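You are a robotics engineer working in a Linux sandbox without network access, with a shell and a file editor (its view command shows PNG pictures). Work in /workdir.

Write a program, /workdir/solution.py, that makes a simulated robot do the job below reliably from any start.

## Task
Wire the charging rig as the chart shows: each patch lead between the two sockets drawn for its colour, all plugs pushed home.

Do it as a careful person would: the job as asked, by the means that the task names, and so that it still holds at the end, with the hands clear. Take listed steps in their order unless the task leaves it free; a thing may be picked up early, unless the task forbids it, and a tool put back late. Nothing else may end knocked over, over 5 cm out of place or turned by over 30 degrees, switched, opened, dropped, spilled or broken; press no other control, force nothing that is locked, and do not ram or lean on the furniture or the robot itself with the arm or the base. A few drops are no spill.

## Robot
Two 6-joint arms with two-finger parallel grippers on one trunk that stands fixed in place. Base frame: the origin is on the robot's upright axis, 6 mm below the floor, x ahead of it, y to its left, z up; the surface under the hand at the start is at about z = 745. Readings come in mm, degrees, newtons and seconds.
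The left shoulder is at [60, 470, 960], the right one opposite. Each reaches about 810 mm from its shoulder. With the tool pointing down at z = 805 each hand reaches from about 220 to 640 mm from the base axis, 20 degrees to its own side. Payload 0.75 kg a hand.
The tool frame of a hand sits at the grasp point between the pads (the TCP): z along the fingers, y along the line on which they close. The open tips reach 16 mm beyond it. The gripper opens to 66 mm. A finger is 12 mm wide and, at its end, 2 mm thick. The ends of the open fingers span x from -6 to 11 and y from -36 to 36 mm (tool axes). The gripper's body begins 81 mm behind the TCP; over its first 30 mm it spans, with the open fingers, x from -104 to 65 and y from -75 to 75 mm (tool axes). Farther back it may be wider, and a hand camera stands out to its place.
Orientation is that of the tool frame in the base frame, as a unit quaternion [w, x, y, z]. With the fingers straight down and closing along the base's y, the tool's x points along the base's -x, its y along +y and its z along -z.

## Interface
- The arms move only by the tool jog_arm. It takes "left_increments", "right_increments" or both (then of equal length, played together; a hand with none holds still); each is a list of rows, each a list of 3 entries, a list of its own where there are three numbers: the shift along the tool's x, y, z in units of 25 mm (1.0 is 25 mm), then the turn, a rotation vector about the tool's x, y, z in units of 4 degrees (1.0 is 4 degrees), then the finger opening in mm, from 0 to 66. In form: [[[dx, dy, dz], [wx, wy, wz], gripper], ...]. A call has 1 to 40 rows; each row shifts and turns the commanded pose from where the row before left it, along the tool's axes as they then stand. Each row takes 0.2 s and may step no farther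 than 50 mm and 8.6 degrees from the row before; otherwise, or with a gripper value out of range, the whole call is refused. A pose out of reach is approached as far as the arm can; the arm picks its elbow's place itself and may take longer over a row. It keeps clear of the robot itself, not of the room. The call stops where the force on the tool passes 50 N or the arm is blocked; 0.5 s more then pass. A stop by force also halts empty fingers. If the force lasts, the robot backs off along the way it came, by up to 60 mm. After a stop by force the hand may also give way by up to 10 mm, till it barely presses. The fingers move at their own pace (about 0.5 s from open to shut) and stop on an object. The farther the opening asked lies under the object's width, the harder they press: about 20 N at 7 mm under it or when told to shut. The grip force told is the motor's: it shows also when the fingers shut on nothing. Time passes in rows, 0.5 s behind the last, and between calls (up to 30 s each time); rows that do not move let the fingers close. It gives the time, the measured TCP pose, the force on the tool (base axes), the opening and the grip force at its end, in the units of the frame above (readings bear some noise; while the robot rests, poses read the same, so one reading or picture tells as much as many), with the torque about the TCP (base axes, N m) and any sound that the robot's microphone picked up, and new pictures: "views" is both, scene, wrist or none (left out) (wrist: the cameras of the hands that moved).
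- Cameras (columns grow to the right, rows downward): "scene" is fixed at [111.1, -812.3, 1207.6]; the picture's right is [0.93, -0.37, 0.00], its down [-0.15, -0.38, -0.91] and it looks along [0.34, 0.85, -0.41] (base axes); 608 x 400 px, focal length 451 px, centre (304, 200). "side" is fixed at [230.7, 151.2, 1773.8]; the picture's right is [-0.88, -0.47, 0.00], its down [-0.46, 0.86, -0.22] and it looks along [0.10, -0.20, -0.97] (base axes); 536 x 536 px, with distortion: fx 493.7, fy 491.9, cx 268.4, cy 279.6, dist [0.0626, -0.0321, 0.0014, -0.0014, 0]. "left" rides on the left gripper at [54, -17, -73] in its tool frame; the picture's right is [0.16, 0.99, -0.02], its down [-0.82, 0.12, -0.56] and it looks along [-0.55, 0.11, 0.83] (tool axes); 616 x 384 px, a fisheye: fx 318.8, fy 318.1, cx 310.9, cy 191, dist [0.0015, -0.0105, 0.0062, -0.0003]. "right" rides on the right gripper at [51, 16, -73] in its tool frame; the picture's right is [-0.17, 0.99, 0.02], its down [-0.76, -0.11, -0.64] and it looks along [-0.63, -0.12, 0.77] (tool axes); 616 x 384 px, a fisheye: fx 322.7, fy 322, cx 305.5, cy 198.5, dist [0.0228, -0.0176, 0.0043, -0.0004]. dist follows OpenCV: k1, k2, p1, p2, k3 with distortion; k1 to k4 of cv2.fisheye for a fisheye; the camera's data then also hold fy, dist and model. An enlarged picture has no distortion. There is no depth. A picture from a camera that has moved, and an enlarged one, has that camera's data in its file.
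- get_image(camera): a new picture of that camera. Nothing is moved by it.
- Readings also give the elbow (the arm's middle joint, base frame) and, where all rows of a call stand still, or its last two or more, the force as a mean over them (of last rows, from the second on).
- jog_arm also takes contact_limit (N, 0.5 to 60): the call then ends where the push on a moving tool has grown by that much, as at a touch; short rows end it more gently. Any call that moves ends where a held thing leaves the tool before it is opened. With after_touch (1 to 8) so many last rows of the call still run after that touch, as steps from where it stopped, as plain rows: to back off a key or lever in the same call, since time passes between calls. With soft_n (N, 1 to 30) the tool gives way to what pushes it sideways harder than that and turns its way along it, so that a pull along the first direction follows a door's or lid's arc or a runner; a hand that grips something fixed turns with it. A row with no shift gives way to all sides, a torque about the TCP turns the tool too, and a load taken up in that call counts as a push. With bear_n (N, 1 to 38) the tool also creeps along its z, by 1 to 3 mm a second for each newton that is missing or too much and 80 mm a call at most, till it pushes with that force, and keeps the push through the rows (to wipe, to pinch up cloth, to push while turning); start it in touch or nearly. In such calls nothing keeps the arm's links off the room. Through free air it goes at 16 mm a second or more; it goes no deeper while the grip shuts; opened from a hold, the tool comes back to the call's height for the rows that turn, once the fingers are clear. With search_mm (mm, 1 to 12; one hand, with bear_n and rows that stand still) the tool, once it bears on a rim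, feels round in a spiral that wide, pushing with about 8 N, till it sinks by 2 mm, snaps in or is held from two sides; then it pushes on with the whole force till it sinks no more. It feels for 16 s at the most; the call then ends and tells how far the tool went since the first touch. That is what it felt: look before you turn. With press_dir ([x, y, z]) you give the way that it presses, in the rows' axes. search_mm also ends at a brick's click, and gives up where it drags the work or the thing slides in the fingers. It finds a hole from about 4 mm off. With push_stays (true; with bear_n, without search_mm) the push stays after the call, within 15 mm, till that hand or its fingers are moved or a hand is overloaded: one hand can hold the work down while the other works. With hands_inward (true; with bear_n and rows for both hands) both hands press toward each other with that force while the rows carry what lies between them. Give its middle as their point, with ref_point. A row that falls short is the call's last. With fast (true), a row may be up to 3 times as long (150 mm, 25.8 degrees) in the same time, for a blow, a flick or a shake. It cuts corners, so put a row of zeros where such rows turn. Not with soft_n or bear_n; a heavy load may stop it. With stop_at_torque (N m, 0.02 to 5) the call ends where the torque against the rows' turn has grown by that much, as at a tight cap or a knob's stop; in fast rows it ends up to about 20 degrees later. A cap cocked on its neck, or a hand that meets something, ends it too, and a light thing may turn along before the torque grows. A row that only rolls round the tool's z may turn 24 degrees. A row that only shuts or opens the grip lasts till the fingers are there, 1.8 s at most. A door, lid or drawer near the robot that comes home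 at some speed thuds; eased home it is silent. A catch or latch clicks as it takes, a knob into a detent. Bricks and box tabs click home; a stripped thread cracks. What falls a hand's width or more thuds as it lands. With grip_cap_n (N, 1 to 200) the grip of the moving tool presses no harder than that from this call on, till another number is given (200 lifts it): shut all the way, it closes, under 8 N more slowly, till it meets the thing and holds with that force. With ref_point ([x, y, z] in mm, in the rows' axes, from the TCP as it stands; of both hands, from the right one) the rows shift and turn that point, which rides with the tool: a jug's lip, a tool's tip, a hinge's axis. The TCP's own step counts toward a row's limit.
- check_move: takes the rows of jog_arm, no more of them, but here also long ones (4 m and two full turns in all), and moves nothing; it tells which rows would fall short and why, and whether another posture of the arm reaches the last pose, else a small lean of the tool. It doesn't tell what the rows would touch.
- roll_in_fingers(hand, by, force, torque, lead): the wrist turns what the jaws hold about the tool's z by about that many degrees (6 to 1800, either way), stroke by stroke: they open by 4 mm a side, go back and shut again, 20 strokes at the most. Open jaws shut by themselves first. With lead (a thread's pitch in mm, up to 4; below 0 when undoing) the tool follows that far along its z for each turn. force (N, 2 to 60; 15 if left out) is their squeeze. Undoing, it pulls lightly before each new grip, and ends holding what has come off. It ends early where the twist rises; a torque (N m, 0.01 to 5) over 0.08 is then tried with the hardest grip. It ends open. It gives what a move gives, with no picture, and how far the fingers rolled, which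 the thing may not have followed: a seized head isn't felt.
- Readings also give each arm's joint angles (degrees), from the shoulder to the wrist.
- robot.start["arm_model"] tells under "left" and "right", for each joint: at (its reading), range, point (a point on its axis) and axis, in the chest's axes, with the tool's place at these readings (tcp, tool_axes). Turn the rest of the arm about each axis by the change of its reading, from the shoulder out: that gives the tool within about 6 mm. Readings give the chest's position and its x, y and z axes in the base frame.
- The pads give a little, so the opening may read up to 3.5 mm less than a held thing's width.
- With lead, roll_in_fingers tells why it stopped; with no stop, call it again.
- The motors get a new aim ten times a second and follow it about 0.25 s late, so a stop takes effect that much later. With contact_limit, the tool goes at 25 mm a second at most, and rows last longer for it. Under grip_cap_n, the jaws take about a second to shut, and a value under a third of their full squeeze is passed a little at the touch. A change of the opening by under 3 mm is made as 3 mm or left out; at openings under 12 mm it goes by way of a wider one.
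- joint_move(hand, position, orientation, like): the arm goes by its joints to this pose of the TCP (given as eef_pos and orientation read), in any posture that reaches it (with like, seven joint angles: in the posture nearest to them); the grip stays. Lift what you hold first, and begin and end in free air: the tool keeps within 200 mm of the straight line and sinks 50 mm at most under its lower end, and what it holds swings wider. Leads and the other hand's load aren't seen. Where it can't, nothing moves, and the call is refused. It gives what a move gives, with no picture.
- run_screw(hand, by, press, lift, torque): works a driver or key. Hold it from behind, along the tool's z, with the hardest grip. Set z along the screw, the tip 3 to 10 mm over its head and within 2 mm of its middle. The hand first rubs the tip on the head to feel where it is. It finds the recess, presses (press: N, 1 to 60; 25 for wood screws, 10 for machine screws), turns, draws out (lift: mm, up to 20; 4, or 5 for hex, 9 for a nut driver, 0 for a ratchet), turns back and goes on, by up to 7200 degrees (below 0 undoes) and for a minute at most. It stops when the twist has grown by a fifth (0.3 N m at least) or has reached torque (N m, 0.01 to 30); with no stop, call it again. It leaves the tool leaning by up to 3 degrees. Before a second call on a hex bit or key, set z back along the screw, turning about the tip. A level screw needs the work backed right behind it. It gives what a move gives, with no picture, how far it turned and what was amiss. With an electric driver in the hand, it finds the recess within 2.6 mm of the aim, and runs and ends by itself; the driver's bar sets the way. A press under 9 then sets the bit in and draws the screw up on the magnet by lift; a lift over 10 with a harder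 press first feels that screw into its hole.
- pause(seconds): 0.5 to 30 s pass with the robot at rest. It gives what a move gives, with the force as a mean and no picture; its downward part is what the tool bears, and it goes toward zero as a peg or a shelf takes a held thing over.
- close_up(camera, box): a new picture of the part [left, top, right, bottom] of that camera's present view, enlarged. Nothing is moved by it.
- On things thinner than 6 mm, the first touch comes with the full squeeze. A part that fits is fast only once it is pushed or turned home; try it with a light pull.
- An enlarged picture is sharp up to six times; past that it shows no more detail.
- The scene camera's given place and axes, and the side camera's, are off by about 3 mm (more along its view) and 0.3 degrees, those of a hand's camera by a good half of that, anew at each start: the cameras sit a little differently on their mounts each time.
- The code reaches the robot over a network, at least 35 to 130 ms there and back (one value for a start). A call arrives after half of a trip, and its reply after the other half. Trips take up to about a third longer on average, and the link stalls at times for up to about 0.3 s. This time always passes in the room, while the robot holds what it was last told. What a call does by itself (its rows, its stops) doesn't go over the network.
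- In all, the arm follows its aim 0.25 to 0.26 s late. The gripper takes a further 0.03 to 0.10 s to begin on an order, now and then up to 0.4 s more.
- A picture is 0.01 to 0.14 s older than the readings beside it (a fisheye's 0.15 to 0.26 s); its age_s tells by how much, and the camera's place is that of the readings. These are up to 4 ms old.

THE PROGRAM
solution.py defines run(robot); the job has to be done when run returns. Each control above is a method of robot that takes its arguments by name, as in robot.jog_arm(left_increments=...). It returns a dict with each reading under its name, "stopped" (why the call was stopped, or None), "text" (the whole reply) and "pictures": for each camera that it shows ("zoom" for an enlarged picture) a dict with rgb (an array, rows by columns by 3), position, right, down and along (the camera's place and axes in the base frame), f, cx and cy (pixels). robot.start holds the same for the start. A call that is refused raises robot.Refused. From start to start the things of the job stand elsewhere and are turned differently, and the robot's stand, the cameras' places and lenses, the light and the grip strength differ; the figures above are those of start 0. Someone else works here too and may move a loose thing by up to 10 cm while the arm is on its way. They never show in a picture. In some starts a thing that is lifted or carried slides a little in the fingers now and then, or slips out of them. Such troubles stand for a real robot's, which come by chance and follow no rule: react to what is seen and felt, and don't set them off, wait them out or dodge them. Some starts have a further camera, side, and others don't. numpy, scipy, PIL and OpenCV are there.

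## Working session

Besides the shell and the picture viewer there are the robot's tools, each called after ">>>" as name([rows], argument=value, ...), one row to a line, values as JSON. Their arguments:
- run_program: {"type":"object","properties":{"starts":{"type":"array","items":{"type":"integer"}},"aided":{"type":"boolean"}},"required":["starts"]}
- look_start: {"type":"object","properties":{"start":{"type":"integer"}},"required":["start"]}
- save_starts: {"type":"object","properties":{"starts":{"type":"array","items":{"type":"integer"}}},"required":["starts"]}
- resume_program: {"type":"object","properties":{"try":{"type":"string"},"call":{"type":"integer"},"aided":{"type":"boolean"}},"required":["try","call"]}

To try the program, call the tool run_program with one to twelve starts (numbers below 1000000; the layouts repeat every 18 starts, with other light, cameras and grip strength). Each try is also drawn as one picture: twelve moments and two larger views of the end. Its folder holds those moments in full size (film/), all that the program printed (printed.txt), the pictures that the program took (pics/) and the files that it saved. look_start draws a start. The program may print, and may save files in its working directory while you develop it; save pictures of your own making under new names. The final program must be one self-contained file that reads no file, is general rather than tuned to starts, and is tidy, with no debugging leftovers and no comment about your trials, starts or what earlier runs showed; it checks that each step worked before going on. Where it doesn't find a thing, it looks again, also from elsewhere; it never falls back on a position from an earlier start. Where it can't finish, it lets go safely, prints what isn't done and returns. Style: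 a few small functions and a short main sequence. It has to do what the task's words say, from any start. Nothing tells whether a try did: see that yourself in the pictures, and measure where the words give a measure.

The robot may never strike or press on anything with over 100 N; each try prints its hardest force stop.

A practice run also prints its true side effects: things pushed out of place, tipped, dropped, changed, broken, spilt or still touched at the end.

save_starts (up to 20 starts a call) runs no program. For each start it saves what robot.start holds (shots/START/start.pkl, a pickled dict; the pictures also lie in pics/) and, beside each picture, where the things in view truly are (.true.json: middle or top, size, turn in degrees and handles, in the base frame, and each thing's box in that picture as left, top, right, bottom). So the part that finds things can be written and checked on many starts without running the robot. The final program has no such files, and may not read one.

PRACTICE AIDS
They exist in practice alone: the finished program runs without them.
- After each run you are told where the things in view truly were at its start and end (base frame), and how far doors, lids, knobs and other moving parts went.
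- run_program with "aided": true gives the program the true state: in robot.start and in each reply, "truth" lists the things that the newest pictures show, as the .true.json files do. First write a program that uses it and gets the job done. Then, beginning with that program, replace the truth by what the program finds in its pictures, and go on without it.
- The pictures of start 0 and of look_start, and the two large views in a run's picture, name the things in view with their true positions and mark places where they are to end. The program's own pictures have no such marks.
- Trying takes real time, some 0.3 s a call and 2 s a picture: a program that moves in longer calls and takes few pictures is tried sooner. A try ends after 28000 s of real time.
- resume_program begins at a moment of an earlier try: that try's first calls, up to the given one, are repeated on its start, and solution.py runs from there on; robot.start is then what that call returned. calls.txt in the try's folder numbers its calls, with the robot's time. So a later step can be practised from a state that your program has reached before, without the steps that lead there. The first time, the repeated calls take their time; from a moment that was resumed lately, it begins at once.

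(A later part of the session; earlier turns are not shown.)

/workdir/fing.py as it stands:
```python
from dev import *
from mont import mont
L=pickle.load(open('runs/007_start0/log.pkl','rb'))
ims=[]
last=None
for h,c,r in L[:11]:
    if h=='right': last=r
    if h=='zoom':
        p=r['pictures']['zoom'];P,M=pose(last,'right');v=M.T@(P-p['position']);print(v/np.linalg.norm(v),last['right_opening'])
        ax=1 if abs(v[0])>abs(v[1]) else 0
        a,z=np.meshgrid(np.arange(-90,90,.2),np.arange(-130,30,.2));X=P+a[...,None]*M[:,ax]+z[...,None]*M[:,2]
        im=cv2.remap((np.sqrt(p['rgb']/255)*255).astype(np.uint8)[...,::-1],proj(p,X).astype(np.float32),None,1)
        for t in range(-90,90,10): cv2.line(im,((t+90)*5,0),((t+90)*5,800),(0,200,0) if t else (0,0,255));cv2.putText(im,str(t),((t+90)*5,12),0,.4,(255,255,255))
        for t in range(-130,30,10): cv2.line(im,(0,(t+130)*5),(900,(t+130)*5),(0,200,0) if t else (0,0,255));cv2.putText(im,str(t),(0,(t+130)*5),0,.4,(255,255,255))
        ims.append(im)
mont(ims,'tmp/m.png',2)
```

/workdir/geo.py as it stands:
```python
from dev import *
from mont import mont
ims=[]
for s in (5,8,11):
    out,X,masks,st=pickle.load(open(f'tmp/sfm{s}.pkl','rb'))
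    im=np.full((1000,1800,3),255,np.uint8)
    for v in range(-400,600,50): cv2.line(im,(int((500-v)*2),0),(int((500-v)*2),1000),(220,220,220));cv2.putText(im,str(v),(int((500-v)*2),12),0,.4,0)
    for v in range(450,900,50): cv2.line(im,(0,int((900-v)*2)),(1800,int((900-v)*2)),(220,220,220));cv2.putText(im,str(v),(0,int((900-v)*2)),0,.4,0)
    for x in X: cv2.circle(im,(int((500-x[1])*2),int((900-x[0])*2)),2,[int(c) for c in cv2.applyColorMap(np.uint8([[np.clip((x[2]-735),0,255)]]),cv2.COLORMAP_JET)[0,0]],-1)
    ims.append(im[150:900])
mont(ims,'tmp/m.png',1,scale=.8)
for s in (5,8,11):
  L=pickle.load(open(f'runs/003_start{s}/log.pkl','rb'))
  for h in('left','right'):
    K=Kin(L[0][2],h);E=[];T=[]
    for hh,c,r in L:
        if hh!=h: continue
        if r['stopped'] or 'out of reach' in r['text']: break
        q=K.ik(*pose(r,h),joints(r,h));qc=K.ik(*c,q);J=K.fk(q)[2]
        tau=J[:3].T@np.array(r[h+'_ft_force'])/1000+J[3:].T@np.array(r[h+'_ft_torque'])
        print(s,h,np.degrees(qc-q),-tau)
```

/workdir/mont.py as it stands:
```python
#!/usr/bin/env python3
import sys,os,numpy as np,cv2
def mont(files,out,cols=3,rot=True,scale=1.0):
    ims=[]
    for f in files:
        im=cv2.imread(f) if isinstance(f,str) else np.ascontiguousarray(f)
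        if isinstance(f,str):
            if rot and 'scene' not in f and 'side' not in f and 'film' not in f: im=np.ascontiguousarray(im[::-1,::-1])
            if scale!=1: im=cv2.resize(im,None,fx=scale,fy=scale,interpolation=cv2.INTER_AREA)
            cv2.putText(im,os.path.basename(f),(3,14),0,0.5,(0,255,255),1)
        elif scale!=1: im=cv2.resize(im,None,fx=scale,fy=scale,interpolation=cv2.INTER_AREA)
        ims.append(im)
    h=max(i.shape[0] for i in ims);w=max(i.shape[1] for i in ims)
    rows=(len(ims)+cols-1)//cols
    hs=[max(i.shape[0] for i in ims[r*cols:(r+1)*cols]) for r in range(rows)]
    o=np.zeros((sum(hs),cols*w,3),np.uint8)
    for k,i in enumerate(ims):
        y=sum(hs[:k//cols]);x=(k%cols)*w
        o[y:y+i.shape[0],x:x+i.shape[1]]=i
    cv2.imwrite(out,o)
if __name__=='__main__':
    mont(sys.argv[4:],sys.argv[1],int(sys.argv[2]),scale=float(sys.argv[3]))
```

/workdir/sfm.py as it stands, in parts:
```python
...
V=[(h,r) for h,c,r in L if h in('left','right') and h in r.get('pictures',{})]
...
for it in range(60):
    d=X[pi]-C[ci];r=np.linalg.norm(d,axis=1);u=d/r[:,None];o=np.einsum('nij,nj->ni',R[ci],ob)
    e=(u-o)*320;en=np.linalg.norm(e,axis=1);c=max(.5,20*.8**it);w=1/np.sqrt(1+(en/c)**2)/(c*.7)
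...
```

```bash
mkdir -p /workdir/src /workdir/old; cd /workdir; mv sfm.py fit1.py geo.py fing.py old/; cat > src/a_core.py <<'E'
"""Wire the charging rig as its chart shows, working from the cameras on the two hands.

Lengths are in mm and poses are 4x4 matrices in the base frame. A plug's frame lies in the middle
of its body's front face, x along the pin. A socket's frame is that of a plug that is home in it.
"""
import itertools

import cv2
import numpy as np
from scipy import ndimage, sparse
from scipy.optimize import least_squares, linear_sum_assignment
from scipy.sparse.csgraph import connected_components
from scipy.sparse.linalg import spsolve
from scipy.spatial.transform import Rotation

OPEN = 66
JOINTS = [0, 1, 3, 4, 5, 6]


class Trouble(Exception):
    """A step did not work."""


# ---------------------------------------------------------------- geometry

def frame(place=(0, 0, 0), axes=np.eye(3)):
    pose = np.eye(4)
    pose[:3, :3], pose[:3, 3] = axes, place
    return pose


def turn(order, *degrees):
    angles = degrees if len(degrees) > 1 else degrees[0]
    return frame(axes=Rotation.from_euler(order, angles, degrees=True).as_matrix())


def shift(x=0, y=0, z=0):
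    return frame((x, y, z))


def inverse(pose):
    return frame(-pose[:3, 3] @ pose[:3, :3], pose[:3, :3].T)


def apply(pose, points):
    return np.asarray(points) @ pose[:3, :3].T + pose[:3, 3]


def unit(vectors):
    return vectors / np.linalg.norm(vectors, axis=-1, keepdims=True)


def nudged(pose, step):
    """The pose after a shift and a turn about its own origin, both in base axes."""
    return frame(pose[:3, 3] + step[:3], Rotation.from_rotvec(step[3:]).as_matrix() @ pose[:3, :3])


def step_between(start, end):
    spin = Rotation.from_matrix(end[:3, :3] @ start[:3, :3].T).as_rotvec()
    return np.r_[end[:3, 3] - start[:3, 3], spin]


def line(start, end, stride=30, swing=6):
    """Evenly spaced poses from just after start up to end."""
    step = step_between(start, end)
    count = int(max(np.linalg.norm(step[:3]) / stride, np.degrees(np.linalg.norm(step[3:])) / swing)) + 1
    return [nudged(start, step * (k + 1) / count) for k in range(count)]


def hand_down(tilt, yaw=0, roll=0):
    """The tool pointing down, its fingers tilted forward by so many degrees."""
    return turn("ZXY", yaw, roll, 180 - tilt)


def heading(pose):
    return np.degrees(np.arctan2(pose[1, 0], pose[0, 0]))


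def grid(xs, ys, zs):
    return np.stack(np.meshgrid(xs, ys, zs, indexing="ij"), -1).squeeze()


# ---------------------------------------------------------------- arms

class Arm:
    """One arm: its kinematics, the errors of its readings, and moves that allow for both."""

    def __init__(self, robot, name):
        model = robot.start["arm_model"][name]
        chest = np.array(robot.start["chest position"])
        self.robot, self.name, self.side = robot, name, 1 if name == "left" else -1
        self.zero = np.radians(model["at"])[JOINTS]
        self.limits = np.radians(model["range"])[JOINTS]
        self.axes = unit(np.array(model["axis"])[JOINTS])
        self.pivots = np.array(model["point"])[JOINTS] + chest
        self.tool = frame(model["tcp"] + chest, Rotation.from_matrix(np.transpose(model["tool_axes"])).as_matrix())
        self.offsets = np.zeros(6)
        self.mount = np.zeros(6)
        self.lag = np.zeros((2, 6))
        self.opening = OPEN
        self.joints = self.zero
        self.read(robot.start)
        self.command = self.forward(self.joints)[0]

    def forward(self, joints):
        """The tool's pose and Jacobian at these joint angles."""
        pose, axes, pivots = np.eye(4), [], []
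        turns = Rotation.from_rotvec(self.axes * (joints - self.zero)[:, None]).as_matrix()
        for axis, pivot, spin in zip(self.axes, self.pivots, turns):
            axes.append(pose[:3, :3] @ axis)
            pivots.append(apply(pose, pivot))
            pose = pose @ frame(pivot - spin @ pivot, spin)
        pose = pose @ self.tool
        return pose, np.hstack([np.cross(axes, pose[:3, 3] - pivots), axes]).T

    def solve(self, goal, joints):
        """Joint angles near the given ones that put the tool at the goal, or None."""
        for _ in range(25):
            pose, jacobian = self.forward(joints)
            error = step_between(pose, goal)
            if np.abs(error).max() < 1e-4:
                return joints
            joints = joints + np.linalg.lstsq(jacobian, error, rcond=None)[0].clip(-0.3, 0.3)
        return None

    def read(self, reply):
        w, x, y, z = reply[self.name + "_orientation"]
        pose = frame(reply[self.name + "_eef_pos"], Rotation.from_quat([x, y, z, w]).as_matrix())
        told = np.radians(reply[self.name + "_joint angles"])[JOINTS]
        exact = self.solve(pose, told)
        self.joints = told if exact is None else exact
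        self.gap = reply[self.name + "_opening"]
        self.force = np.array(reply[self.name + "_ft_force"])

    @property
    def pose(self):
        """Where the tool truly is."""
        return self.forward(self.joints + self.offsets)[0]

    def aim(self, goal):
        """The command under which the tool comes to rest at the goal."""
        joints = self.solve(goal, self.joints + self.offsets)
        if joints is None:
            raise Trouble("the %s hand cannot reach there" % self.name)
        joints = joints - self.offsets
        return self.forward(joints + np.where(joints > self.joints, *self.lag))[0]

    def rows(self, commands):
        rows = []
        for command in commands:
            step = step_between(np.eye(4), inverse(self.command) @ command)
            rows.append([(step[:3] / 25).tolist(), (np.degrees(step[3:]) / 4).tolist(), self.opening])
            self.command = command
        return rows


def play(paths, rest=1, **options):
    """Send each arm along its list of commands; True if they got to the end."""
    length = max(map(len, paths.values())) + rest
    rows = {arm.name + "_increments": arm.rows(path + path[-1:] * (length - len(path)))
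            for arm, path in paths.items()}
    reply = next(iter(paths)).robot.jog_arm(**rows, **options)
    cut_short = reply["stopped"] or "out of reach" in reply["text"]
    for arm in paths:
        arm.read(reply)
        if cut_short:
            arm.command = arm.forward(arm.joints)[0]
    return not cut_short


# ---------------------------------------------------------------- pictures

class View:
    """A picture from a hand's camera, placed by the arm's present calibration."""

    def __init__(self, arm, picture):
        axes = np.transpose([picture["right"], picture["down"], picture["along"]])
        told = frame(picture["position"], Rotation.from_matrix(axes).as_matrix())
        self.arm, self.joints, self.gap, self.rgb = arm, arm.joints, arm.gap, picture["rgb"]
        self.told_in_tool = inverse(arm.forward(arm.joints)[0]) @ told
        self.focal = np.array([picture["f"], picture.get("fy", picture["f"])])
        self.centre = np.array([picture["cx"], picture["cy"]]) - PIX
        self.lens = np.r_[picture["dist"][::-1], 1] if picture.get("model") == "fisheye" else None
        self.place()

    def place(self):
        self.tool, jacobian = self.arm.forward(self.joints + self.arm.offsets)
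        self.in_tool = nudged(self.told_in_tool, self.arm.mount)
        self.pose = self.tool @ self.in_tool
        jacobian[:3] += np.cross(jacobian[3:].T, self.pose[:3, 3] - self.tool[:3, 3]).T
        self.sensitivity = np.hstack([jacobian, np.kron(np.eye(2), self.tool[:3, :3])])

    def project(self, points):
        local = apply(inverse(self.pose), points)
        if self.lens is None:
            return self.centre + self.focal * local[..., :2] / np.maximum(local[..., 2:], 1e-3)
        radius = np.linalg.norm(local[..., :2], axis=-1, keepdims=True) + 1e-9
        angle = np.minimum(np.arctan2(radius, local[..., 2:]), 1.4)
        return self.centre + self.focal * local[..., :2] / radius * angle * np.polyval(self.lens, angle ** 2)

    def sample(self, points, *images):
        """The images' values where a grid of points shows in the picture."""
        pixels = self.project(points).clip(-9, 9999).astype(np.float32)
        return [cv2.remap(image, pixels, None, cv2.INTER_LINEAR) for image in images]

    def clear(self, margin=1.5):
        """A mask of the pixels that the hand's own fingers leave free."""
        mask = np.ones(self.rgb.shape[:2], np.uint8)
        for side, (a, b) in itertools.product((-1, 1), zip(FINGER, FINGER[1:])):
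            corners = np.vstack([grid([x0 - margin, x1 + margin], side * (self.gap / 2 + np.r_[y0 - margin, y1 + margin]),
                                      [z + margin]).reshape(-1, 3) for z, x0, x1, y0, y1 in (a, b)])
            points = np.linspace(corners[:, None], corners[None], 5).reshape(-1, 3)
            cv2.fillConvexPoly(mask, cv2.convexHull(self.project(apply(self.tool, points)).clip(-9999, 9999).astype(np.int32)), 0)
        if self.lens is not None:
            rows, columns = np.indices(mask.shape)
            mask[np.hypot(columns - self.centre[0], rows - self.centre[1]) > self.focal[0]] = 0
        return mask


PIX = 0.5
# Sections through a finger: z, then its span in x and, from the pad outward, in y.
FINGER = [(16, -1, 11, 0, 3), (3, -6, 14, 0, 8), (-17, -13, 18, 2, 18), (-37, -21, 22, 4, 27), (-50, -27, 31, 5, 30), (-80, -22, 22, 5, 30)]


def look(arm):
    reply = arm.robot.get_image(camera=arm.name)
    return View(arm, reply["pictures"][arm.name])


def close_up(view, point, radius):
    """An enlarged picture of what lies round a point, or None if the view does not show it."""
    half = radius * view.focal[0] / np.linalg.norm(point - view.pose[:3, 3])
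    pixel, size = view.project(point), np.array(view.rgb.shape[1::-1])
    if (pixel < 10).any() or (pixel > size - 10).any():
        return None
    box = np.r_[np.maximum(pixel - half, 0), np.minimum(pixel + half, size)].astype(int)
    reply = view.arm.robot.close_up(camera=view.arm.name, box=box.tolist())
    return View(view.arm, reply["pictures"]["zoom"])
E
cat > src/b_calib.py <<'E'


# ---------------------------------------------------------------- self-calibration

def features(view):
    """Rays (camera axes) and descriptors of keypoints, found as an upright camera would see them."""
    ahead = grid([450], 750 - np.arange(1500), 330 - np.arange(1100)).swapaxes(0, 1)
    grey = np.sqrt(view.rgb.mean(2) * 255).astype(np.uint8)
    image, mask = view.sample(ahead + view.pose[:3, 3], grey, view.clear())
    keys, notes = cv2.SIFT_create(contrastThreshold=0.02).detectAndCompute(image, cv2.erode(mask, np.ones((15, 15))))
    small = [k for k, key in enumerate(keys) if key.size < 16]
    if len(small) < 15:
        return np.zeros((0, 3)), None
    rays = np.array([(450, 750.25 - keys[k].pt[0], 330.25 - keys[k].pt[1]) for k in small])
    return unit(rays) @ view.pose[:3, :3], notes[small]


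def matches(first, second):
    """Pairs of indices of the keypoints that two views have in common."""
    (rays_a, notes_a), (rays_b, notes_b) = first, second
    if notes_a is None or notes_b is None:
        return np.zeros((0, 2), int)
    pairs = np.array([(best.queryIdx, best.trainIdx) for best, other in cv2.BFMatcher().knnMatch(notes_a, notes_b, 2)
                      if best.distance < 0.65 * other.distance], int).reshape(-1, 2)
    if len(pairs) < 15:
        return pairs[:0]
    a, b = rays_a[pairs[:, 0]], rays_b[pairs[:, 1]]
    _, fits = cv2.findEssentialMat(a[:, :2] / a[:, 2:], b[:, :2] / b[:, 2:], np.eye(3), cv2.RANSAC, 0.999, 0.003)
    return pairs[fits.ravel() > 0] if fits is not None and fits.sum() >= 12 else pairs[:0]


def tracks(views):
    """For each sighting of a point that several views show: the view, the point's number and the ray."""
    found = [features(view) for view in views]
    owner = np.concatenate([[k] * len(rays) for k, (rays, _) in enumerate(found)]).astype(int)
    first = np.searchsorted(owner, range(len(views)))
    links = np.vstack([matches(found[i], found[j]) + first[[i, j]]
                       for i, j in itertools.combinations(range(len(views)), 2)
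                       if np.linalg.norm(views[i].pose[:3, 3] - views[j].pose[:3, 3]) < 260])
    _, point = connected_components(sparse.coo_matrix((np.ones(len(links)), links.T), (len(owner),) * 2))
    rays = np.vstack([rays for rays, _ in found])
    seen_by = np.bincount(np.unique(np.c_[point, owner], axis=0)[:, 0])
    keep = ((seen_by >= 3) & (seen_by == np.bincount(point)))[point]
    if keep.sum() < 200:
        raise Trouble("the cameras show too little to measure by")
    return owner[keep], np.unique(point[keep], return_inverse=True)[1], rays[keep]


def block_rows(blocks, columns, width):
    """A sparse matrix with one block in each row of blocks."""
    count, rows, size = blocks.shape
    return sparse.bsr_matrix((blocks, columns, np.arange(count + 1)), (count * rows, width * size)).tocsr()


def calibrate(arms, views):
    """Fit each arm's joint offsets and camera mount to the pictures; gives the points seen in them."""
    owner, point, rays = tracks(views)
    count, degree = point.max() + 1, np.radians(1)
    spread = np.r_[np.tile([2.5 * degree] * 6 + [2] * 3 + [0.25 * degree] * 3, len(arms)),
                   np.tile([0.3] * 3 + [0.1 * degree] * 3, len(views))]
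    prior = np.r_[spread ** -2, np.zeros(3 * count)]
    which_arm = [arms.index(view.arm) for view in views]
    play_of, points = np.zeros((len(views), 6)), None
    for tolerance in np.maximum(0.06 * 0.75 ** np.arange(24), 0.0015):
        poses = np.array([nudged(view.pose, own) for view, own in zip(views, play_of)])[owner]
        seen = np.einsum("nij,nj->ni", poses[:, :3, :3], rays)
        if points is None:
            ends = poses[:, :3, 3] + 300 * seen
            points = np.transpose([np.bincount(point, end) for end in ends.T]) / np.bincount(point)[:, None]
        towards = points[point] - poses[:, :3, 3]
        distance, bearing = np.linalg.norm(towards, axis=1), unit(towards)
        miss = np.linalg.norm(bearing - seen, axis=1)
        weight = (1.4 / np.hypot(tolerance, miss))[:, None, None]
        by_point = weight * (np.eye(3) - bearing[:, :, None] * bearing[:, None]) / distance[:, None, None]
        by_view = block_rows(np.concatenate([-by_point, weight * np.cross(np.eye(3), seen[:, None])], 2), owner, len(views))
        by_arm = by_view @ block_rows(np.array([view.sensitivity for view in views]), which_arm, len(arms))
        jacobian = sparse.hstack([by_arm, by_view, block_rows(by_point, point, count)])
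        state = np.r_[np.ravel([(arm.offsets, arm.mount) for arm in arms]), play_of.ravel(), points.ravel()]
        state -= spsolve((jacobian.T @ jacobian + sparse.diags(prior + 1e-4)).tocsc(),
                         jacobian.T @ (weight[:, 0] * (bearing - seen)).ravel() + prior * state)
        for arm, own in zip(arms, state[:12 * len(arms)].reshape(-1, 2, 6)):
            arm.offsets, arm.mount = own
        play_of, points = state[12 * len(arms):len(spread)].reshape(-1, 6), state[len(spread):].reshape(-1, 3)
        for view in views:
            view.place()
    DBG("calib", len(owner), count, np.median(miss) * 320, (miss < .003).mean(), play_of[:, :3].std(0), np.degrees(play_of[:, 3:].std(0)), np.bincount(owner[miss < .003], minlength=len(views)))
    return points[np.bincount(point, miss > 0.003) == 0]
E
cat > src/z_dev.py <<'E'


# ---- development only
import pickle, time
np.set_printoptions(precision=2, suppress=True, linewidth=220)
LOGTXT = []
def DBG(*a):
    s = ' '.join('%.2f' % x if isinstance(x, (float, np.floating)) else str(x) for x in a)
    LOGTXT.append('[%d] ' % NCALL[0] + s)
    if ECHO: print(LOGTXT[-1])
NCALL = [0]
ECHO = False
class Recorder:
    def __init__(s, robot):
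        s.robot = robot; s.start = robot.start; s.Refused = robot.Refused; s.log = [('start', {}, s.strip(robot.start))]
    def strip(s, r):
        r = dict(r); r['pictures'] = {k: {a: b for a, b in p.items() if a != 'rgb'} for k, p in r.get('pictures', {}).items()}
        return r
    def __getattr__(s, name):
        def call(**kw):
            r = getattr(s.robot, name)(**kw); s.log.append((name, kw, s.strip(r))); NCALL[0] += 1; s.last = r
            if r.get('stopped') or 'out of reach' in r['text']: DBG('STOP', r.get('stopped'), r['text'][:300].split('\n')[0])
            return r
        return call
if 'run' in globals():
    _run = run
    def run(robot):
        rec = Recorder(robot); t0 = time.process_time()
        try: _run(rec)
        except Exception:
            import traceback; DBG(traceback.format_exc()); print(traceback.format_exc()[-600:])
        finally:
            DBG('cpu', time.process_time() - t0)
            pickle.dump(rec.log, open('log.pkl', 'wb')); open('dbg.txt', 'w').write('\n'.join(LOGTXT) + '\n')
E
cat > lib.py <<'E'
import glob as _g
for _f in sorted(_g.glob('/workdir/src/[a-y]_*.py')): exec(compile(open(_f).read(),_f,'exec'))
main=globals().pop('run',None)
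exec(compile(open('/workdir/src/z_dev.py').read(),'z_dev','exec'))
ECHO=True
import sys,os,glob,json
from mont import mont
class Fake:
    class Refused(Exception): pass
    def __init__(s,start): s.start=start
def load(folder):
    """log of a run with the pictures put back (lazily)"""
    log=pickle.load(open(folder+'/log.pkl','rb'))
    files={c:sorted(glob.glob(f'{folder}/pics/*_{c}.png'),key=lambda f:int(os.path.basename(f).split('_')[0])) for c in('left','right','zoom','scene','side')}
    class P(dict):
        def __missing__(s,k):
            if k!='rgb': raise KeyError(k)
            return np.ascontiguousarray(cv2.imread(s['file'])[...,::-1])
    for n,kw,r in log:
        for c in r['pictures']: r['pictures'][c]=P(r['pictures'][c],file=files[c].pop(0) if files[c] else None)
    return log
class Replay(Fake):
    def __init__(s,folder): s.log=load(folder); s.start=s.log[0][2]; s.k=0; NCALL[0]=0
    def __getattr__(s,name):
        def call(**kw):
            s.k+=1; NCALL[0]=s.k
            if s.k>=len(s.log) or s.log[s.k][0]!=name: raise StopIteration(f'replay ends at {s.k} {name}')
            s.last=s.log[s.k][2]; return s.last
        return call
def show(ims,cols=3,out='tmp/m.png',scale=1):
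    o=[]
    for im in ims:
        im=np.asarray(im)
        if im.dtype!=np.uint8: im=(im.astype(float)*(255 if np.nanmax(im)<=1.5 else 1)).clip(0,255).astype(np.uint8)
        o.append(np.dstack([im]*3) if im.ndim==2 else im[...,::-1])
    mont(o,out,cols,scale=scale)
E
cat > t1.py <<'E'
from lib import *
import lib
for s in (5,8,11):
  L=pickle.load(open(f'runs/003_start{s}/log.pkl','rb'))
  for pix,sl in ((0.5,slice(0,None,2)),(0.5,slice(1,None,2)),(0,slice(1,None,2))):
    lib.PIX=pix
    rb=Fake(L[0][2]);arms=[Arm(rb,'left'),Arm(rb,'right')];V=[]
    for h,c,r in L:
        if h in('left','right') and h in r.get('pictures',{}):
            a=arms[h=='right'];a.read(r);V.append(View(a,r['pictures'][h]))
    t=time.time();V=V[sl];P=calibrate(arms,V);print(len(P),time.time()-t)
    for a in arms: print(np.degrees(a.offsets),a.mount[:3],np.degrees(a.mount[3:]))
  ims=globals().get('ims',[])
  for v in (V[1],V[-3]):
    im=(np.sqrt(v.rgb/255)*255).astype(np.uint8);m=v.clear(0);im[(m-cv2.erode(m,np.ones((3,3))))>0]=(255,0,0);ims.append(im[::-1,::-1])
show(ims,2)
E
python t1.py
```

```text
[0] calib 2649 629 0.16 0.91 [0.14 0.12 0.19] [0.09 0.05 0.05] [ 66  33  63  56   3  34  92  92  44  65  74  11  80  46  35  70 107  27  78 158 149  85 117  55  65 191 191  77  38 216]
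515 18.510404109954834
[-0.51 -0.3  -0.21  1.9  -0.27  2.82] [ 2.24 -0.04 -0.49] [ 0.02  0.17 -0.03]
[ 0.97  0.1  -0.12 -2.32 -1.55  1.57] [ 0.51  1.65 -0.35] [ 0.01  0.03 -0.  ]
[0] calib 4250 797 0.17 0.95 [0.14 0.15 0.13] [0.04 0.04 0.04] [145  23  79  66  39   8 189 135  90 100  13  75  43 101 170  14  72 172 256  68 269 281 275 168 166   0 185 198 320 303]
656 17.721917152404785
[-0.49  0.11 -0.63  1.71 -0.33  2.77] [ 1.91  0.15 -0.14] [ 0.08  0.12 -0.04]
[ 0.81  0.13 -0.02 -2.36 -1.67  1.66] [0.89 1.82 0.19] [ 0.02 -0.09 -0.  ]
[0] calib 4389 824 0.17 0.95 [0.15 0.15 0.13] [0.04 0.04 0.04] [165  16  79  62  40   9 192 118  98 112  12  82  45 111 174  20  65 177 279  78 290 297 297 158 174   1 186 193 338 304]
693 17.819225788116455
[-0.5   0.14 -0.64  1.69 -0.33  2.85] [ 1.89  0.24 -0.1 ] [-0.    0.06 -0.04]
[ 0.8   0.14 -0.01 -2.36 -1.69  1.64] [0.85 1.82 0.42] [-0.07 -0.19 -0.  ]
[0] calib 2816 621 0.17 0.89 [0.19 0.2  0.21] [0.07 0.06 0.04] [109  74  80  76  79  94  95  86  85  72  89  25 111 106  67  36  98  25  57  72  96 117  89  55  65 135 115 100  50 162]
465 17.581884145736694
[-0.16 -0.18 -0.22  1.41  0.34  0.47] [ 0.09  0.85 -3.37] [ 0.   -0.01 -0.02]
[-1.89  0.06 -0.49  2.77  3.47 -1.53] [ 0.44  0.45 -3.  ] [-0.15 -0.01 -0.02]
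[0] calib 4358 897 0.17 0.94 [0.29 0.41 0.58] [0.19 0.19 0.06] [ 93  49 110  88  87 101 110  81  55 120  68 121  25  84 187   0  56  80 200  98 197 281 341 231  99  75 296 156 270 324]
741 22.347679376602173
[-0.27 -0.27 -0.08  1.45  0.23  0.5 ] [-0.    1.33 -2.59] [-0.02 -0.04 -0.02]
[-1.83  0.67 -1.33  2.6   3.94 -1.77] [ 0.79  0.43 -3.24] [-0.41 -0.16 -0.02]
[0] calib 4265 881 0.17 0.94 [0.29 0.42 0.59] [0.19 0.19 0.06] [ 96  55 115  95  95 106 106  92  76 117  64 116  29  83 180   0  55  60 182 109 196 266 327 216 117  78 256 146 254 305]
717 21.44112467765808
[-0.25 -0.36  0.04  1.46  0.18  0.63] [-0.15  1.59 -2.48] [-0.09 -0.06 -0.03]
[-1.82  0.66 -1.33  2.61  3.93 -1.81] [ 0.7   0.65 -3.46] [-0.43 -0.23 -0.03]
[0] calib 1962 444 0.19 0.86 [0.35 0.43 0.79] [0.05 0.21 0.14] [ 44  40  29  66  39  33  48  33  68  45  49  48  45  56  83  74   0  14  95 124 104  90  42   0  33 134  57  54   5 143]
259 14.707552909851074
[-0.25 -1.    0.4   0.96  0.58 -2.21] [ 2.14 -0.73 -3.04] [0.26 0.01 0.02]
[ 0.56  0.32 -1.08 -3.53  2.05 -2.1 ] [ 1.02  2.99 -5.4 ] [-0.07  0.13 -0.05]
[0] calib 2699 625 0.18 0.94 [0.32 0.55 0.9 ] [0.22 0.18 0.09] [ 82  41  53  74  19  30  76 107  21 107  47  78  18  74 136  21  95 109 146   7 171 165 178  78  17   0 165  50 174 188]
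512 16.76700472831726
[-1.   -0.22  0.32  0.86  0.38 -2.13] [ 2.52 -0.34 -2.24] [0.38 0.07 0.02]
[ 0.7   2.11 -2.41 -3.89  1.59 -2.36] [-1.82  3.44 -4.07] [-0.54  0.14 -0.08]
[0] calib 2810 635 0.18 0.93 [0.31 0.56 0.88] [0.23 0.18 0.09] [ 90  44  49  69  20  39  79 109  31  99  47  68  26  65 135  20 107 115 156  10 190 166 187  78  16   2 171  48 190 198]
510 17.669668674468994
[-1.07 -0.2   0.31  0.89  0.37 -2.14] [ 2.44 -0.58 -2.36] [0.25 0.07 0.02]
[ 0.64  2.15 -2.41 -3.88  1.55 -2.42] [-2.04  3.62 -4.25] [-0.57  0.06 -0.08]
```

View /workdir/tmp/m.png

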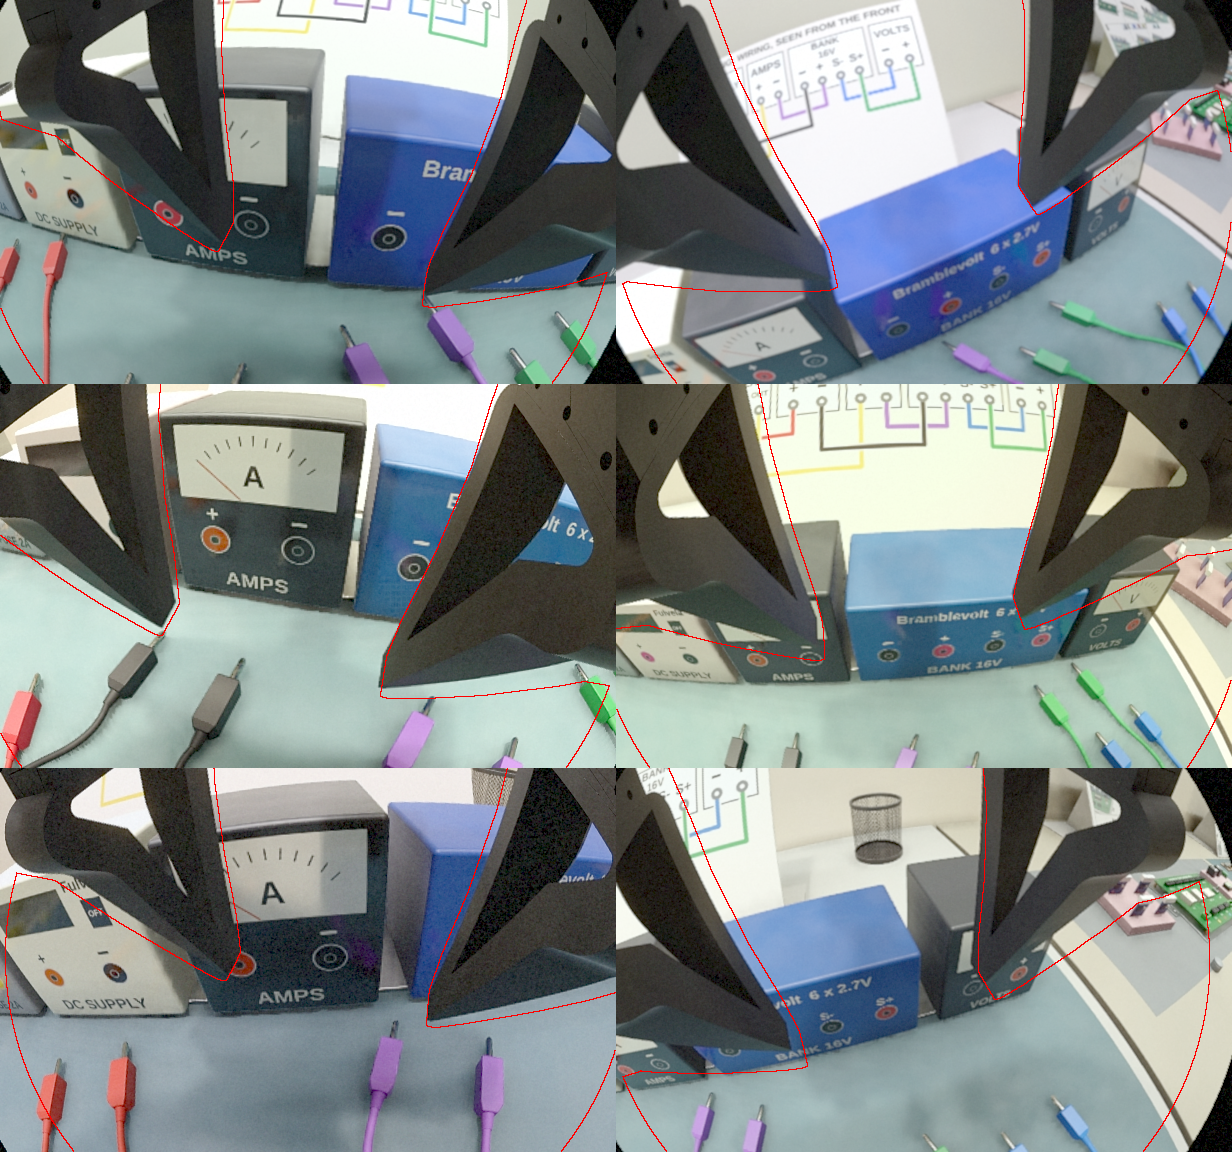

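```bash
cd /workdir; cat > t1.py <<'E'
from lib import *
import lib
lib.PIX=0
L=pickle.load(open(f'runs/007_start0/log.pkl','rb'))
rb=Fake(L[0][2]);a=Arm(rb,'left')
for i,(h,c,r) in enumerate(L):
    if h=='zoom' and 'left' in L[i-1][2].get('pictures',{}):
        a.read(L[i-1][2]);v=View(a,L[i-1][2]['pictures']['left']);z=View(a,r['pictures']['zoom'])
        H,W=z.rgb.shape[:2];g=np.stack(np.meshgrid(np.arange(W),np.arange(H)),-1);D=np.concatenate([(g-z.centre)/z.focal,np.ones((H,W,1))],-1)*120
        im=v.sample(apply(z.pose,D),v.rgb.mean(2).astype(np.float32))[0];b=cv2.GaussianBlur(z.rgb.mean(2).astype(np.float32),(0,0),2)
        M=np.eye(2,3,dtype=np.float32);cc,M=cv2.findTransformECC(im,b,M,cv2.MOTION_AFFINE);print(cc,M*100,M@[W/2,H/2,1]-[W/2,H/2],z.focal/v.focal,step_between(v.pose,z.pose))
lib.PIX=.5
for s in (8,11):
  L=pickle.load(open(f'runs/003_start{s}/log.pkl','rb'))
  print([(i,r['stopped'],r[h+'_ft_force']) for i,(h,c,r) in enumerate(L) if h in('left','right') and (r['stopped'] or abs(r[h+'_ft_force'][0])>13)])
  for sl in (slice(0,None,2),slice(1,None,2)):
    rb=Fake(L[0][2]);arms=[Arm(rb,'left'),Arm(rb,'right')];V=[]
    for h,c,r in L:
        if h in('left','right') and h in r.get('pictures',{}) and not r['stopped'] and abs(r[h+'_ft_force'][0])<13:
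            a=arms[h=='right'];a.read(r);V.append(View(a,r['pictures'][h]))
    t=time.time();V=V[sl];P=calibrate(arms,V);print(len(P),time.time()-t)
    for a in arms: print(np.degrees(a.offsets),a.mount[:3],np.degrees(a.mount[3:]))
E
python t1.py
```

```text
0.9885457816999904 [[100.07   0.18 101.31]
 [  0.3   99.74 133.55]] [1.79 1.44] [3.   3.01] [ 0.  0.  0. -0. -0. -0.]
0.9855200649139183 [[ 99.88  -0.17 218.78]
 [  0.15 100.04 138.64]] [1.3 2. ] [3.59 3.6 ] [ 0.1  0.   0.  -0.  -0.  -0. ]
[]
[0] calib 2816 621 0.17 0.89 [0.19 0.2  0.21] [0.07 0.06 0.04] [109  74  80  76  79  94  95  86  85  72  89  25 111 106  67  36  98  25  57  72  96 117  89  55  65 135 115 100  50 162]
465 17.456403255462646
[-0.16 -0.18 -0.22  1.41  0.34  0.47] [ 0.09  0.85 -3.37] [ 0.   -0.01 -0.02]
[-1.89  0.06 -0.49  2.77  3.47 -1.53] [ 0.44  0.45 -3.  ] [-0.15 -0.01 -0.02]
[0] calib 4358 897 0.17 0.94 [0.29 0.41 0.58] [0.19 0.19 0.06] [ 93  49 110  88  87 101 110  81  55 120  68 121  25  84 187   0  56  80 200  98 197 281 341 231  99  75 296 156 270 324]
741 21.84507441520691
[-0.27 -0.27 -0.08  1.45  0.23  0.5 ] [-0.    1.33 -2.59] [-0.02 -0.04 -0.02]
[-1.83  0.67 -1.33  2.6   3.94 -1.77] [ 0.79  0.43 -3.24] [-0.41 -0.16 -0.02]
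[(16, 'stopped in row 6 (left hand): the force on the tool passed its limit at 50 N (the readings are from after the stop); the commanded pose is now the measured one', [-2.8, -0.1, 6.7])]
[0] calib 2485 570 0.18 0.93 [0.33 0.55 0.9 ] [0.23 0.18 0.09] [ 65  29  13  51  28  27  51  94   7  87  44  65   9  56 130  21  96 106 146   7 173 161 175  77  17   0 165  49 175 187]
467 16.8440203666687
[-0.99 -0.33  0.41  0.89  0.36 -2.15] [ 2.39 -0.39 -2.38] [0.26 0.01 0.02]
[ 0.72  2.03 -2.39 -3.88  1.59 -2.39] [-1.94  3.46 -4.08] [-0.54  0.15 -0.08]
[0] calib 2012 460 0.18 0.87 [0.37 0.45 0.79] [0.06 0.21 0.15] [ 62  56  49  67  36  36  39  71  58  69  47  49  52  86  74   0  14  97 123 106  91  42   0  35 138  56  56   5 139]
272 15.843326807022095
[-0.3  -1.    0.46  1.01  0.63 -2.14] [ 2.92 -0.98 -2.8 ] [ 0.23 -0.01  0.02]
[ 0.67  0.36 -1.02 -3.54  1.97 -2.1 ] [ 1.04  2.93 -5.13] [-0.09  0.12 -0.05]
```

```bash
cd /workdir; sed -i 's/    DBG("calib"/    globals()["PLAY"] = play_of; DBG("calib"/' src/b_calib.py; cat > t1.py <<'E'
from lib import *
import lib
for s in (8,11):
    L=pickle.load(open(f'runs/003_start{s}/log.pkl','rb'))
    rb=Fake(L[0][2]);arms=[Arm(rb,'left'),Arm(rb,'right')];V=[]
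    for h,c,r in L:
        if h in('left','right') and h in r.get('pictures',{}):
            a=arms[h=='right'];a.read(r);V.append(View(a,r['pictures'][h]));V[-1].r=r
    P=calibrate(arms,V)
    for a in arms: print(np.degrees(a.offsets),a.mount[:3],np.degrees(a.mount[3:]))
    for v,p in zip(V,lib.PLAY):
        if v.arm.name=='right': print(v.tool[:3,3].round(),p[:3],np.degrees(p[3:]),np.degrees(v.joints).round(),'out of reach' in v.r['text'],np.degrees(np.linalg.solve(v.sensitivity[:,:6],p)))
E
python t1.py
```

```text
[0] calib 7698 1266 0.20 0.91 [0.26 0.32 0.44] [0.14 0.15 0.04] [113  98  59  40  76 104  73  92  72  97  84 111 107  97  95  69  79  51  82 129  93  65  29 131 125  34  97  76  62 172  34  20 107  71  28  61  81 175 103 136 128 241 127 262 193 321  52 276  68 103 183  75 204 278
 118 148  66 257 184 304]
[-0.16 -0.17 -0.18  1.43  0.31  0.49] [ 0.    1.26 -3.4 ] [-0.02 -0.02 -0.02]
[-1.83  0.31 -0.78  2.74  3.67 -1.58] [ 0.88  0.28 -3.27] [-0.25 -0.16 -0.02]
[ 413. -184.  812.] [ 0.02 -0.48  0.26] [-0.12 -0.04 -0.1 ] [41. 33. 91. -2. 55. 13.] False [-0.03 -0.07  0.06 -0.14  0.05  0.15]
[ 464. -266.  818.] [0.03 0.33 0.05] [ 0.08 -0.02  0.09] [ 30.  22. 113.  -9.  21.  20.] False [ 0.02  0.01 -0.02  0.19 -0.05 -0.22]
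[404. -64. 817.] [ 0.2  -0.28 -0.14] [-0.01 -0.05 -0.02] [ 54.  42.  73. -12.  58.  60.] False [-0.02 -0.02  0.06 -0.06 -0.06  0.03]
[452.   8. 825.] [0.07 0.43 0.07] [ 0.07 -0.04  0.14] [ 59.  60.  38. -24.  71.  72.] False [ 0.01  0.09 -0.19  0.02 -0.03 -0.13]
[ 448. -228.  800.] [-0.02 -0.15 -0.14] [ 0.13  0.04 -0.08] [ 42.  28. 106. -34.  33.  68.] False [-0.05 -0.01  0.06  0.11 -0.12 -0.01]
[446.  18. 909.] [-0.62 -1.89 -2.82] [-0.88  1.06  0.07] [ 56.  62.  17. -12.  88.  44.] True [-0.13  1.2  -1.82  0.37  1.9  -0.43]
[444.  21. 903.] [-0.88 -0.23  1.28] [-0.29 -0.13  0.  ] [ 56.  64.  14. -11.  89.  45.] True [ 0.12 -0.18  0.09 -0.29  0.26  0.02]
[399. -28. 934.] [0.59 0.59 0.73] [ 0.17 -0.24 -0.01] [ 60.  41.  54. -19.  79.  43.] False [ 0.01  0.04 -0.23 -0.12 -0.07  0.04]
[413.   5. 895.] [0.11 0.04 0.24] [0.05 0.02 0.06] [ 61.  43.  59. -21.  62.  60.] False [-0.02 -0.   -0.04  0.06 -0.02 -0.09]
[ 467. -268.  995.] [0.11 0.28 0.03] [ 0.2  -0.05  0.03] [ 30.  -1. 112. -10.  30.  -4.] False [-0.03 -0.01  0.02  0.24 -0.16 -0.14]
[406. -17. 898.] [ 0.2  -0.1  -0.02] [-0.06 -0.09 -0.01] [ 60.  44.  56. -20.  72.  51.] False [ 0.    0.01 -0.01 -0.11  0.02  0.02]
[460. -63. 896.] [-0.07  0.09 -0.01] [0.11 0.06 0.03] [ 55.  38.  69. -29.  59.  48.] False [-0.02 -0.02  0.03  0.12 -0.09 -0.05]
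[ 418. -110.  896.] [ 0.15 -0.2  -0.07] [-0.04  0.04 -0.03] [ 51.  34.  72. -14.  71.  48.] False [-0.03  0.02 -0.01  0.01  0.05 -0.01]
[427. -43. 949.] [-0.06  0.22  0.08] [-0.05 -0.15  0.01] [ 57.  37.  58. -20.  73.  32.] False [ 0.06  0.01 -0.03 -0.16 -0.    0.06]
[ 438. -239.  888.] [-0.41 -0.04  0.09] [ 0.17 -0.01 -0.01] [ 35.   9. 119. -14.  21.   2.] False [-0.02 -0.1   0.13  0.25 -0.15 -0.16]
[417. -20. 941.] [-0.13  0.26  0.18] [-0.02 -0.11  0.04] [ 60.  39.  57. -22.  70.  37.] False [ 0.05  0.01 -0.05 -0.11  0.    0.02]
[ 437. -270.  907.] [ 0.02  0.2  -0.37] [ 0.08  0.1  -0.01] [ 38.  11. 110. -28.  45.  54.] False [-0.02  0.07 -0.02  0.15 -0.04 -0.07]
[ 408. -181.  955.] [-0.45 -0.33 -0.36] [ 0.1   0.07 -0.01] [ 46.   5. 110. -19.  35.  26.] False [-0.03 -0.07  0.18  0.14 -0.14 -0.05]
[ 428. -186.  917.] [-0.22 -0.18 -0.07] [0.01 0.05 0.03] [41. 18. 94. -8. 54. 52.] False [-0.01 -0.03  0.06  0.06 -0.   -0.06]
[ 421. -176. 1004.] [ 0.06 -0.06  0.09] [-0.04 -0.09 -0.04] [ 45.  18.  77. -13.  77.  18.] False [ 0.01 -0.02  0.01 -0.1  -0.02  0.06]
[446. -64. 912.] [ 0.01 -0.07  0.29] [ 0.   -0.02  0.  ] [ 54.  35.  69. -22.  61.  52.] False [-0.   -0.03 -0.   -0.01  0.02 -0.01]
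[ 483. -270.  958.] [0.16 0.23 0.  ] [0.16 0.   0.  ] [ 32.  13.  95. -15.  54.  39.] False [-0.03  0.02 -0.02  0.16 -0.09 -0.06]
[ 453. -171.  912.] [-0.27 -0.02  0.12] [ 0.13 -0.05  0.01] [ 42.  16. 103. -16.  32.  14.] False [ 0.   -0.09  0.12  0.05 -0.16  0.01]
[414.  -3. 898.] [ 0.77 -0.12  0.17] [ 0.12 -0.05  0.14] [ 68.  51.  49. -44.  78.  87.] False [-0.08 -0.06  0.09 -0.03 -0.26 -0.06]
[453. -89. 881.] [0.18 0.23 0.01] [ 0.08 -0.02  0.08] [ 50.  45.  56. -14.  77.  63.] False [-0.    0.04 -0.08  0.03 -0.05 -0.08]
[451. -56. 950.] [0.14 0.28 0.02] [ 0.08 -0.    0.05] [ 53.  40.  53. -16.  76.  56.] False [-0.    0.05 -0.09  0.05 -0.04 -0.05]
[ 484. -202.  897.] [0.11 0.14 0.11] [-0.   -0.14  0.03] [36. 26. 85. -7. 55.  4.] False [ 0.03 -0.03  0.01 -0.1  -0.1   0.04]
[434. -39. 931.] [0.18 0.2  0.03] [ 0.03 -0.02  0.02] [ 57.  36.  64. -23.  64.  54.] False [-0.    0.04 -0.08 -0.   -0.   -0.02]
[423. -47. 892.] [ 0.05 -0.1   0.25] [ 0.01 -0.03 -0.01] [ 57.  35.  74. -23.  55.  37.] False [-0.01 -0.04  0.02 -0.02  0.    0.01]
[418. -33. 956.] [-0.04  0.18  0.02] [ 0.01 -0.1   0.03] [ 60.  37.  59. -26.  72.  50.] False [ 0.03 -0.    0.   -0.08 -0.05  0.03]
[0] calib 5883 1016 0.21 0.88 [0.38 0.51 1.1 ] [0.16 0.21 0.12] [ 85 111  40  66  45  64  83  83  39  43  39  40  82  68  44 119  85  17  90 120  96  66  66  75  78  24  65  73  95 181  77  37   1 124  14 138 124 159 157   9 131 217  93 152  59 181   0  94  33  23 195   0  87 194
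  55  51   3 197 171 198]
[-0.6  -0.41  0.22  0.92  0.54 -2.22] [ 2.41 -0.7  -3.22] [0.31 0.08 0.02]
[ 0.59  1.38 -1.66 -3.65  1.68 -2.2 ] [ 0.77  2.86 -6.02] [-0.32 -0.   -0.06]
[418. -53. 805.] [ 0.13  0.21 -0.13] [-0.13 -0.08  0.07] [50. 50. 59. -1. 71. 22.] False [ 0.04  0.1  -0.17 -0.15  0.12  0.01]
[ 466. -126.  811.] [0.02 0.37 0.02] [0.13 0.08 0.01] [ 44.  33.  94. -17.  33.  38.] False [-0.01  0.03 -0.06  0.25 -0.03 -0.17]
[413.  50. 834.] [-0.4  -0.17 -0.7 ] [ 0.03  0.32 -0.09] [ 60.  68.  19. -11.  84.  58.] True [-0.04 -0.17  0.48  0.28 -0.16  0.11]
[415.  54. 848.] [ 1.78 -0.79 -0.04] [ 0.09 -0.03 -0.27] [ 60.  68.  16. -11.  85.  58.] True [-0.19 -0.27  0.55 -0.   -0.34  0.18]
[ 443. -183.  784.] [ 0.06 -0.63 -0.06] [-0.1   0.01 -0.18] [ 41.  34.  97. -11.  42.  39.] False [-0.05 -0.02  0.06 -0.11  0.07  0.19]
[429.  20. 883.] [-0.53 -2.84 -5.8 ] [-1.14  1.03 -0.27] [54. 64. 17. -1. 92. 36.] True [-0.16 -0.97  3.17  0.17 -0.67  0.19]
[425.  24. 865.] [ 1.54 -1.24  5.95] [ 0.03 -1.17 -0.57] [54. 66. 17.  0. 91. 37.] True [-0.01 -2.72  4.18 -0.98 -2.13  0.56]
[398. -27. 910.] [-0.31  0.62  0.38] [ 0.08 -0.07  0.03] [56. 42. 54. -8. 80. 31.] False [ 0.07  0.02 -0.13 -0.02  0.01  0.04]
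[392.  10. 869.] [-0.63  0.32 -0.33] [0.1  0.08 0.08] [58. 42. 62. -7. 62. 46.] False [ 0.05 -0.01  0.08  0.13 -0.12 -0.04]
[ 504. -255.  948.] [0.02 0.05 0.11] [ 0.07 -0.08  0.02] [ 23.  12. 100.  10.  40. -29.] False [-0.01 -0.04  0.04  0.08 -0.09 -0.08]
[390. -14. 870.] [-0.48 -0.04  0.  ] [-0.03  0.01  0.07] [57. 44. 58. -8. 73. 40.] False [ 0.04 -0.05  0.1  -0.01 -0.03 -0.02]
[451. -52. 858.] [ 0.32  0.39 -0.06] [ 0.13 -0.02  0.17] [ 52.  41.  68. -15.  59.  32.] False [-0.01  0.05 -0.08  0.1  -0.14 -0.18]
[ 418. -110.  861.] [-0.34 -0.31 -0.04] [-0.17  0.03  0.01] [47. 39. 69. -4. 76. 35.] False [ 0.03 -0.02  0.06 -0.09  0.11  0.03]
[429. -35. 918.] [0.09 0.61 0.41] [0.11 0.   0.11] [53. 41. 54. -8. 77. 19.] False [ 0.02  0.08 -0.24  0.08  0.05 -0.11]
[ 443. -229.  848.] [ 0.18 -0.13 -0.49] [-0.06 -0.01 -0.15] [ 29.  17. 112.  13.  30. -30.] False [-0.01  0.08 -0.01 -0.17 -0.07  0.26]
[411. -14. 913.] [-0.36  0.63  0.36] [0.07 0.01 0.17] [ 56.  40.  57. -10.  72.  24.] False [ 0.06  0.04 -0.15  0.07  0.03 -0.13]
[ 457. -259.  867.] [0. 0. 0.] [0. 0. 0.] [ 33.  19. 103. -13.  48.  32.] False [ 0. -0. -0. -0. -0. -0.]
[ 426. -173.  924.] [-0.47 -0.28 -0.65] [ 0.05  0.12 -0.03] [ 38.  12. 103.   5.  42.  -2.] False [-0.03 -0.02  0.16  0.15 -0.09 -0.07]
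[ 439. -181.  880.] [-0.38 -0.14 -0.41] [-0.1   0.15 -0.03] [37. 26. 87.  3. 62. 36.] False [0.01 0.04 0.04 0.01 0.11 0.04]
[ 455. -173.  983.] [0.18 0.03 0.06] [-0.05 -0.1   0.12] [39. 27. 67. -4. 85.  4.] False [ 0.03  0.01 -0.03 -0.1  -0.04 -0.09]
[439. -55. 877.] [-0.35  0.3   0.17] [0.05 0.02 0.07] [51. 38. 68. -8. 63. 37.] False [ 0.04 -0.02 -0.    0.06 -0.02 -0.05]
[ 519. -259.  905.] [0. 0. 0.] [-0. -0.  0.] [27. 26. 83. -4. 61. 23.] False [ 0. -0. -0. -0. -0. -0.]
[ 455. -161.  861.] [ 0.    0.21 -0.22] [ 0.05  0.03 -0.06] [ 37.  24.  97.   6.  39. -11.] False [ 0.    0.04 -0.02  0.06 -0.03  0.03]
[394.   8. 878.] [ 0.53 -0.15 -0.06] [ 0.12 -0.04  0.3 ] [ 66.  47.  58. -33.  72.  78.] False [-0.06 -0.09  0.18 -0.03 -0.39 -0.16]
[450. -78. 862.] [-0.28  0.94  0.75] [ 0.05 -0.22  0.16] [47. 49. 51. -4. 83. 52.] False [ 0.12  0.01 -0.2  -0.13  0.01 -0.01]
[456. -49. 911.] [0.32 1.12 0.28] [0.23 0.02 0.14] [49. 46. 46. -4. 82. 44.] False [ 0.02  0.25 -0.53  0.18  0.09 -0.14]
[ 492. -191.  844.] [0.03 0.48 0.35] [ 0.15 -0.09  0.07] [33. 37. 76.  2. 64. -9.] False [ 0.03 -0.05 -0.01  0.08 -0.11 -0.07]
[427. -31. 896.] [-0.34  0.28  0.08] [0.12 0.05 0.15] [54. 39. 63. -9. 66. 40.] False [ 0.02 -0.03  0.04  0.13 -0.1  -0.14]
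[410. -40. 861.] [-0.31 -0.35 -0.18] [0.04 0.12 0.07] [54. 37. 74. -8. 56. 21.] False [-0.02 -0.06  0.15  0.15 -0.08 -0.14]
[418. -25. 927.] [-0.03  0.45  0.24] [0.08 0.03 0.23] [ 56.  39.  58. -13.  74.  37.] False [ 0.02  0.05 -0.15  0.11 -0.02 -0.23]
```

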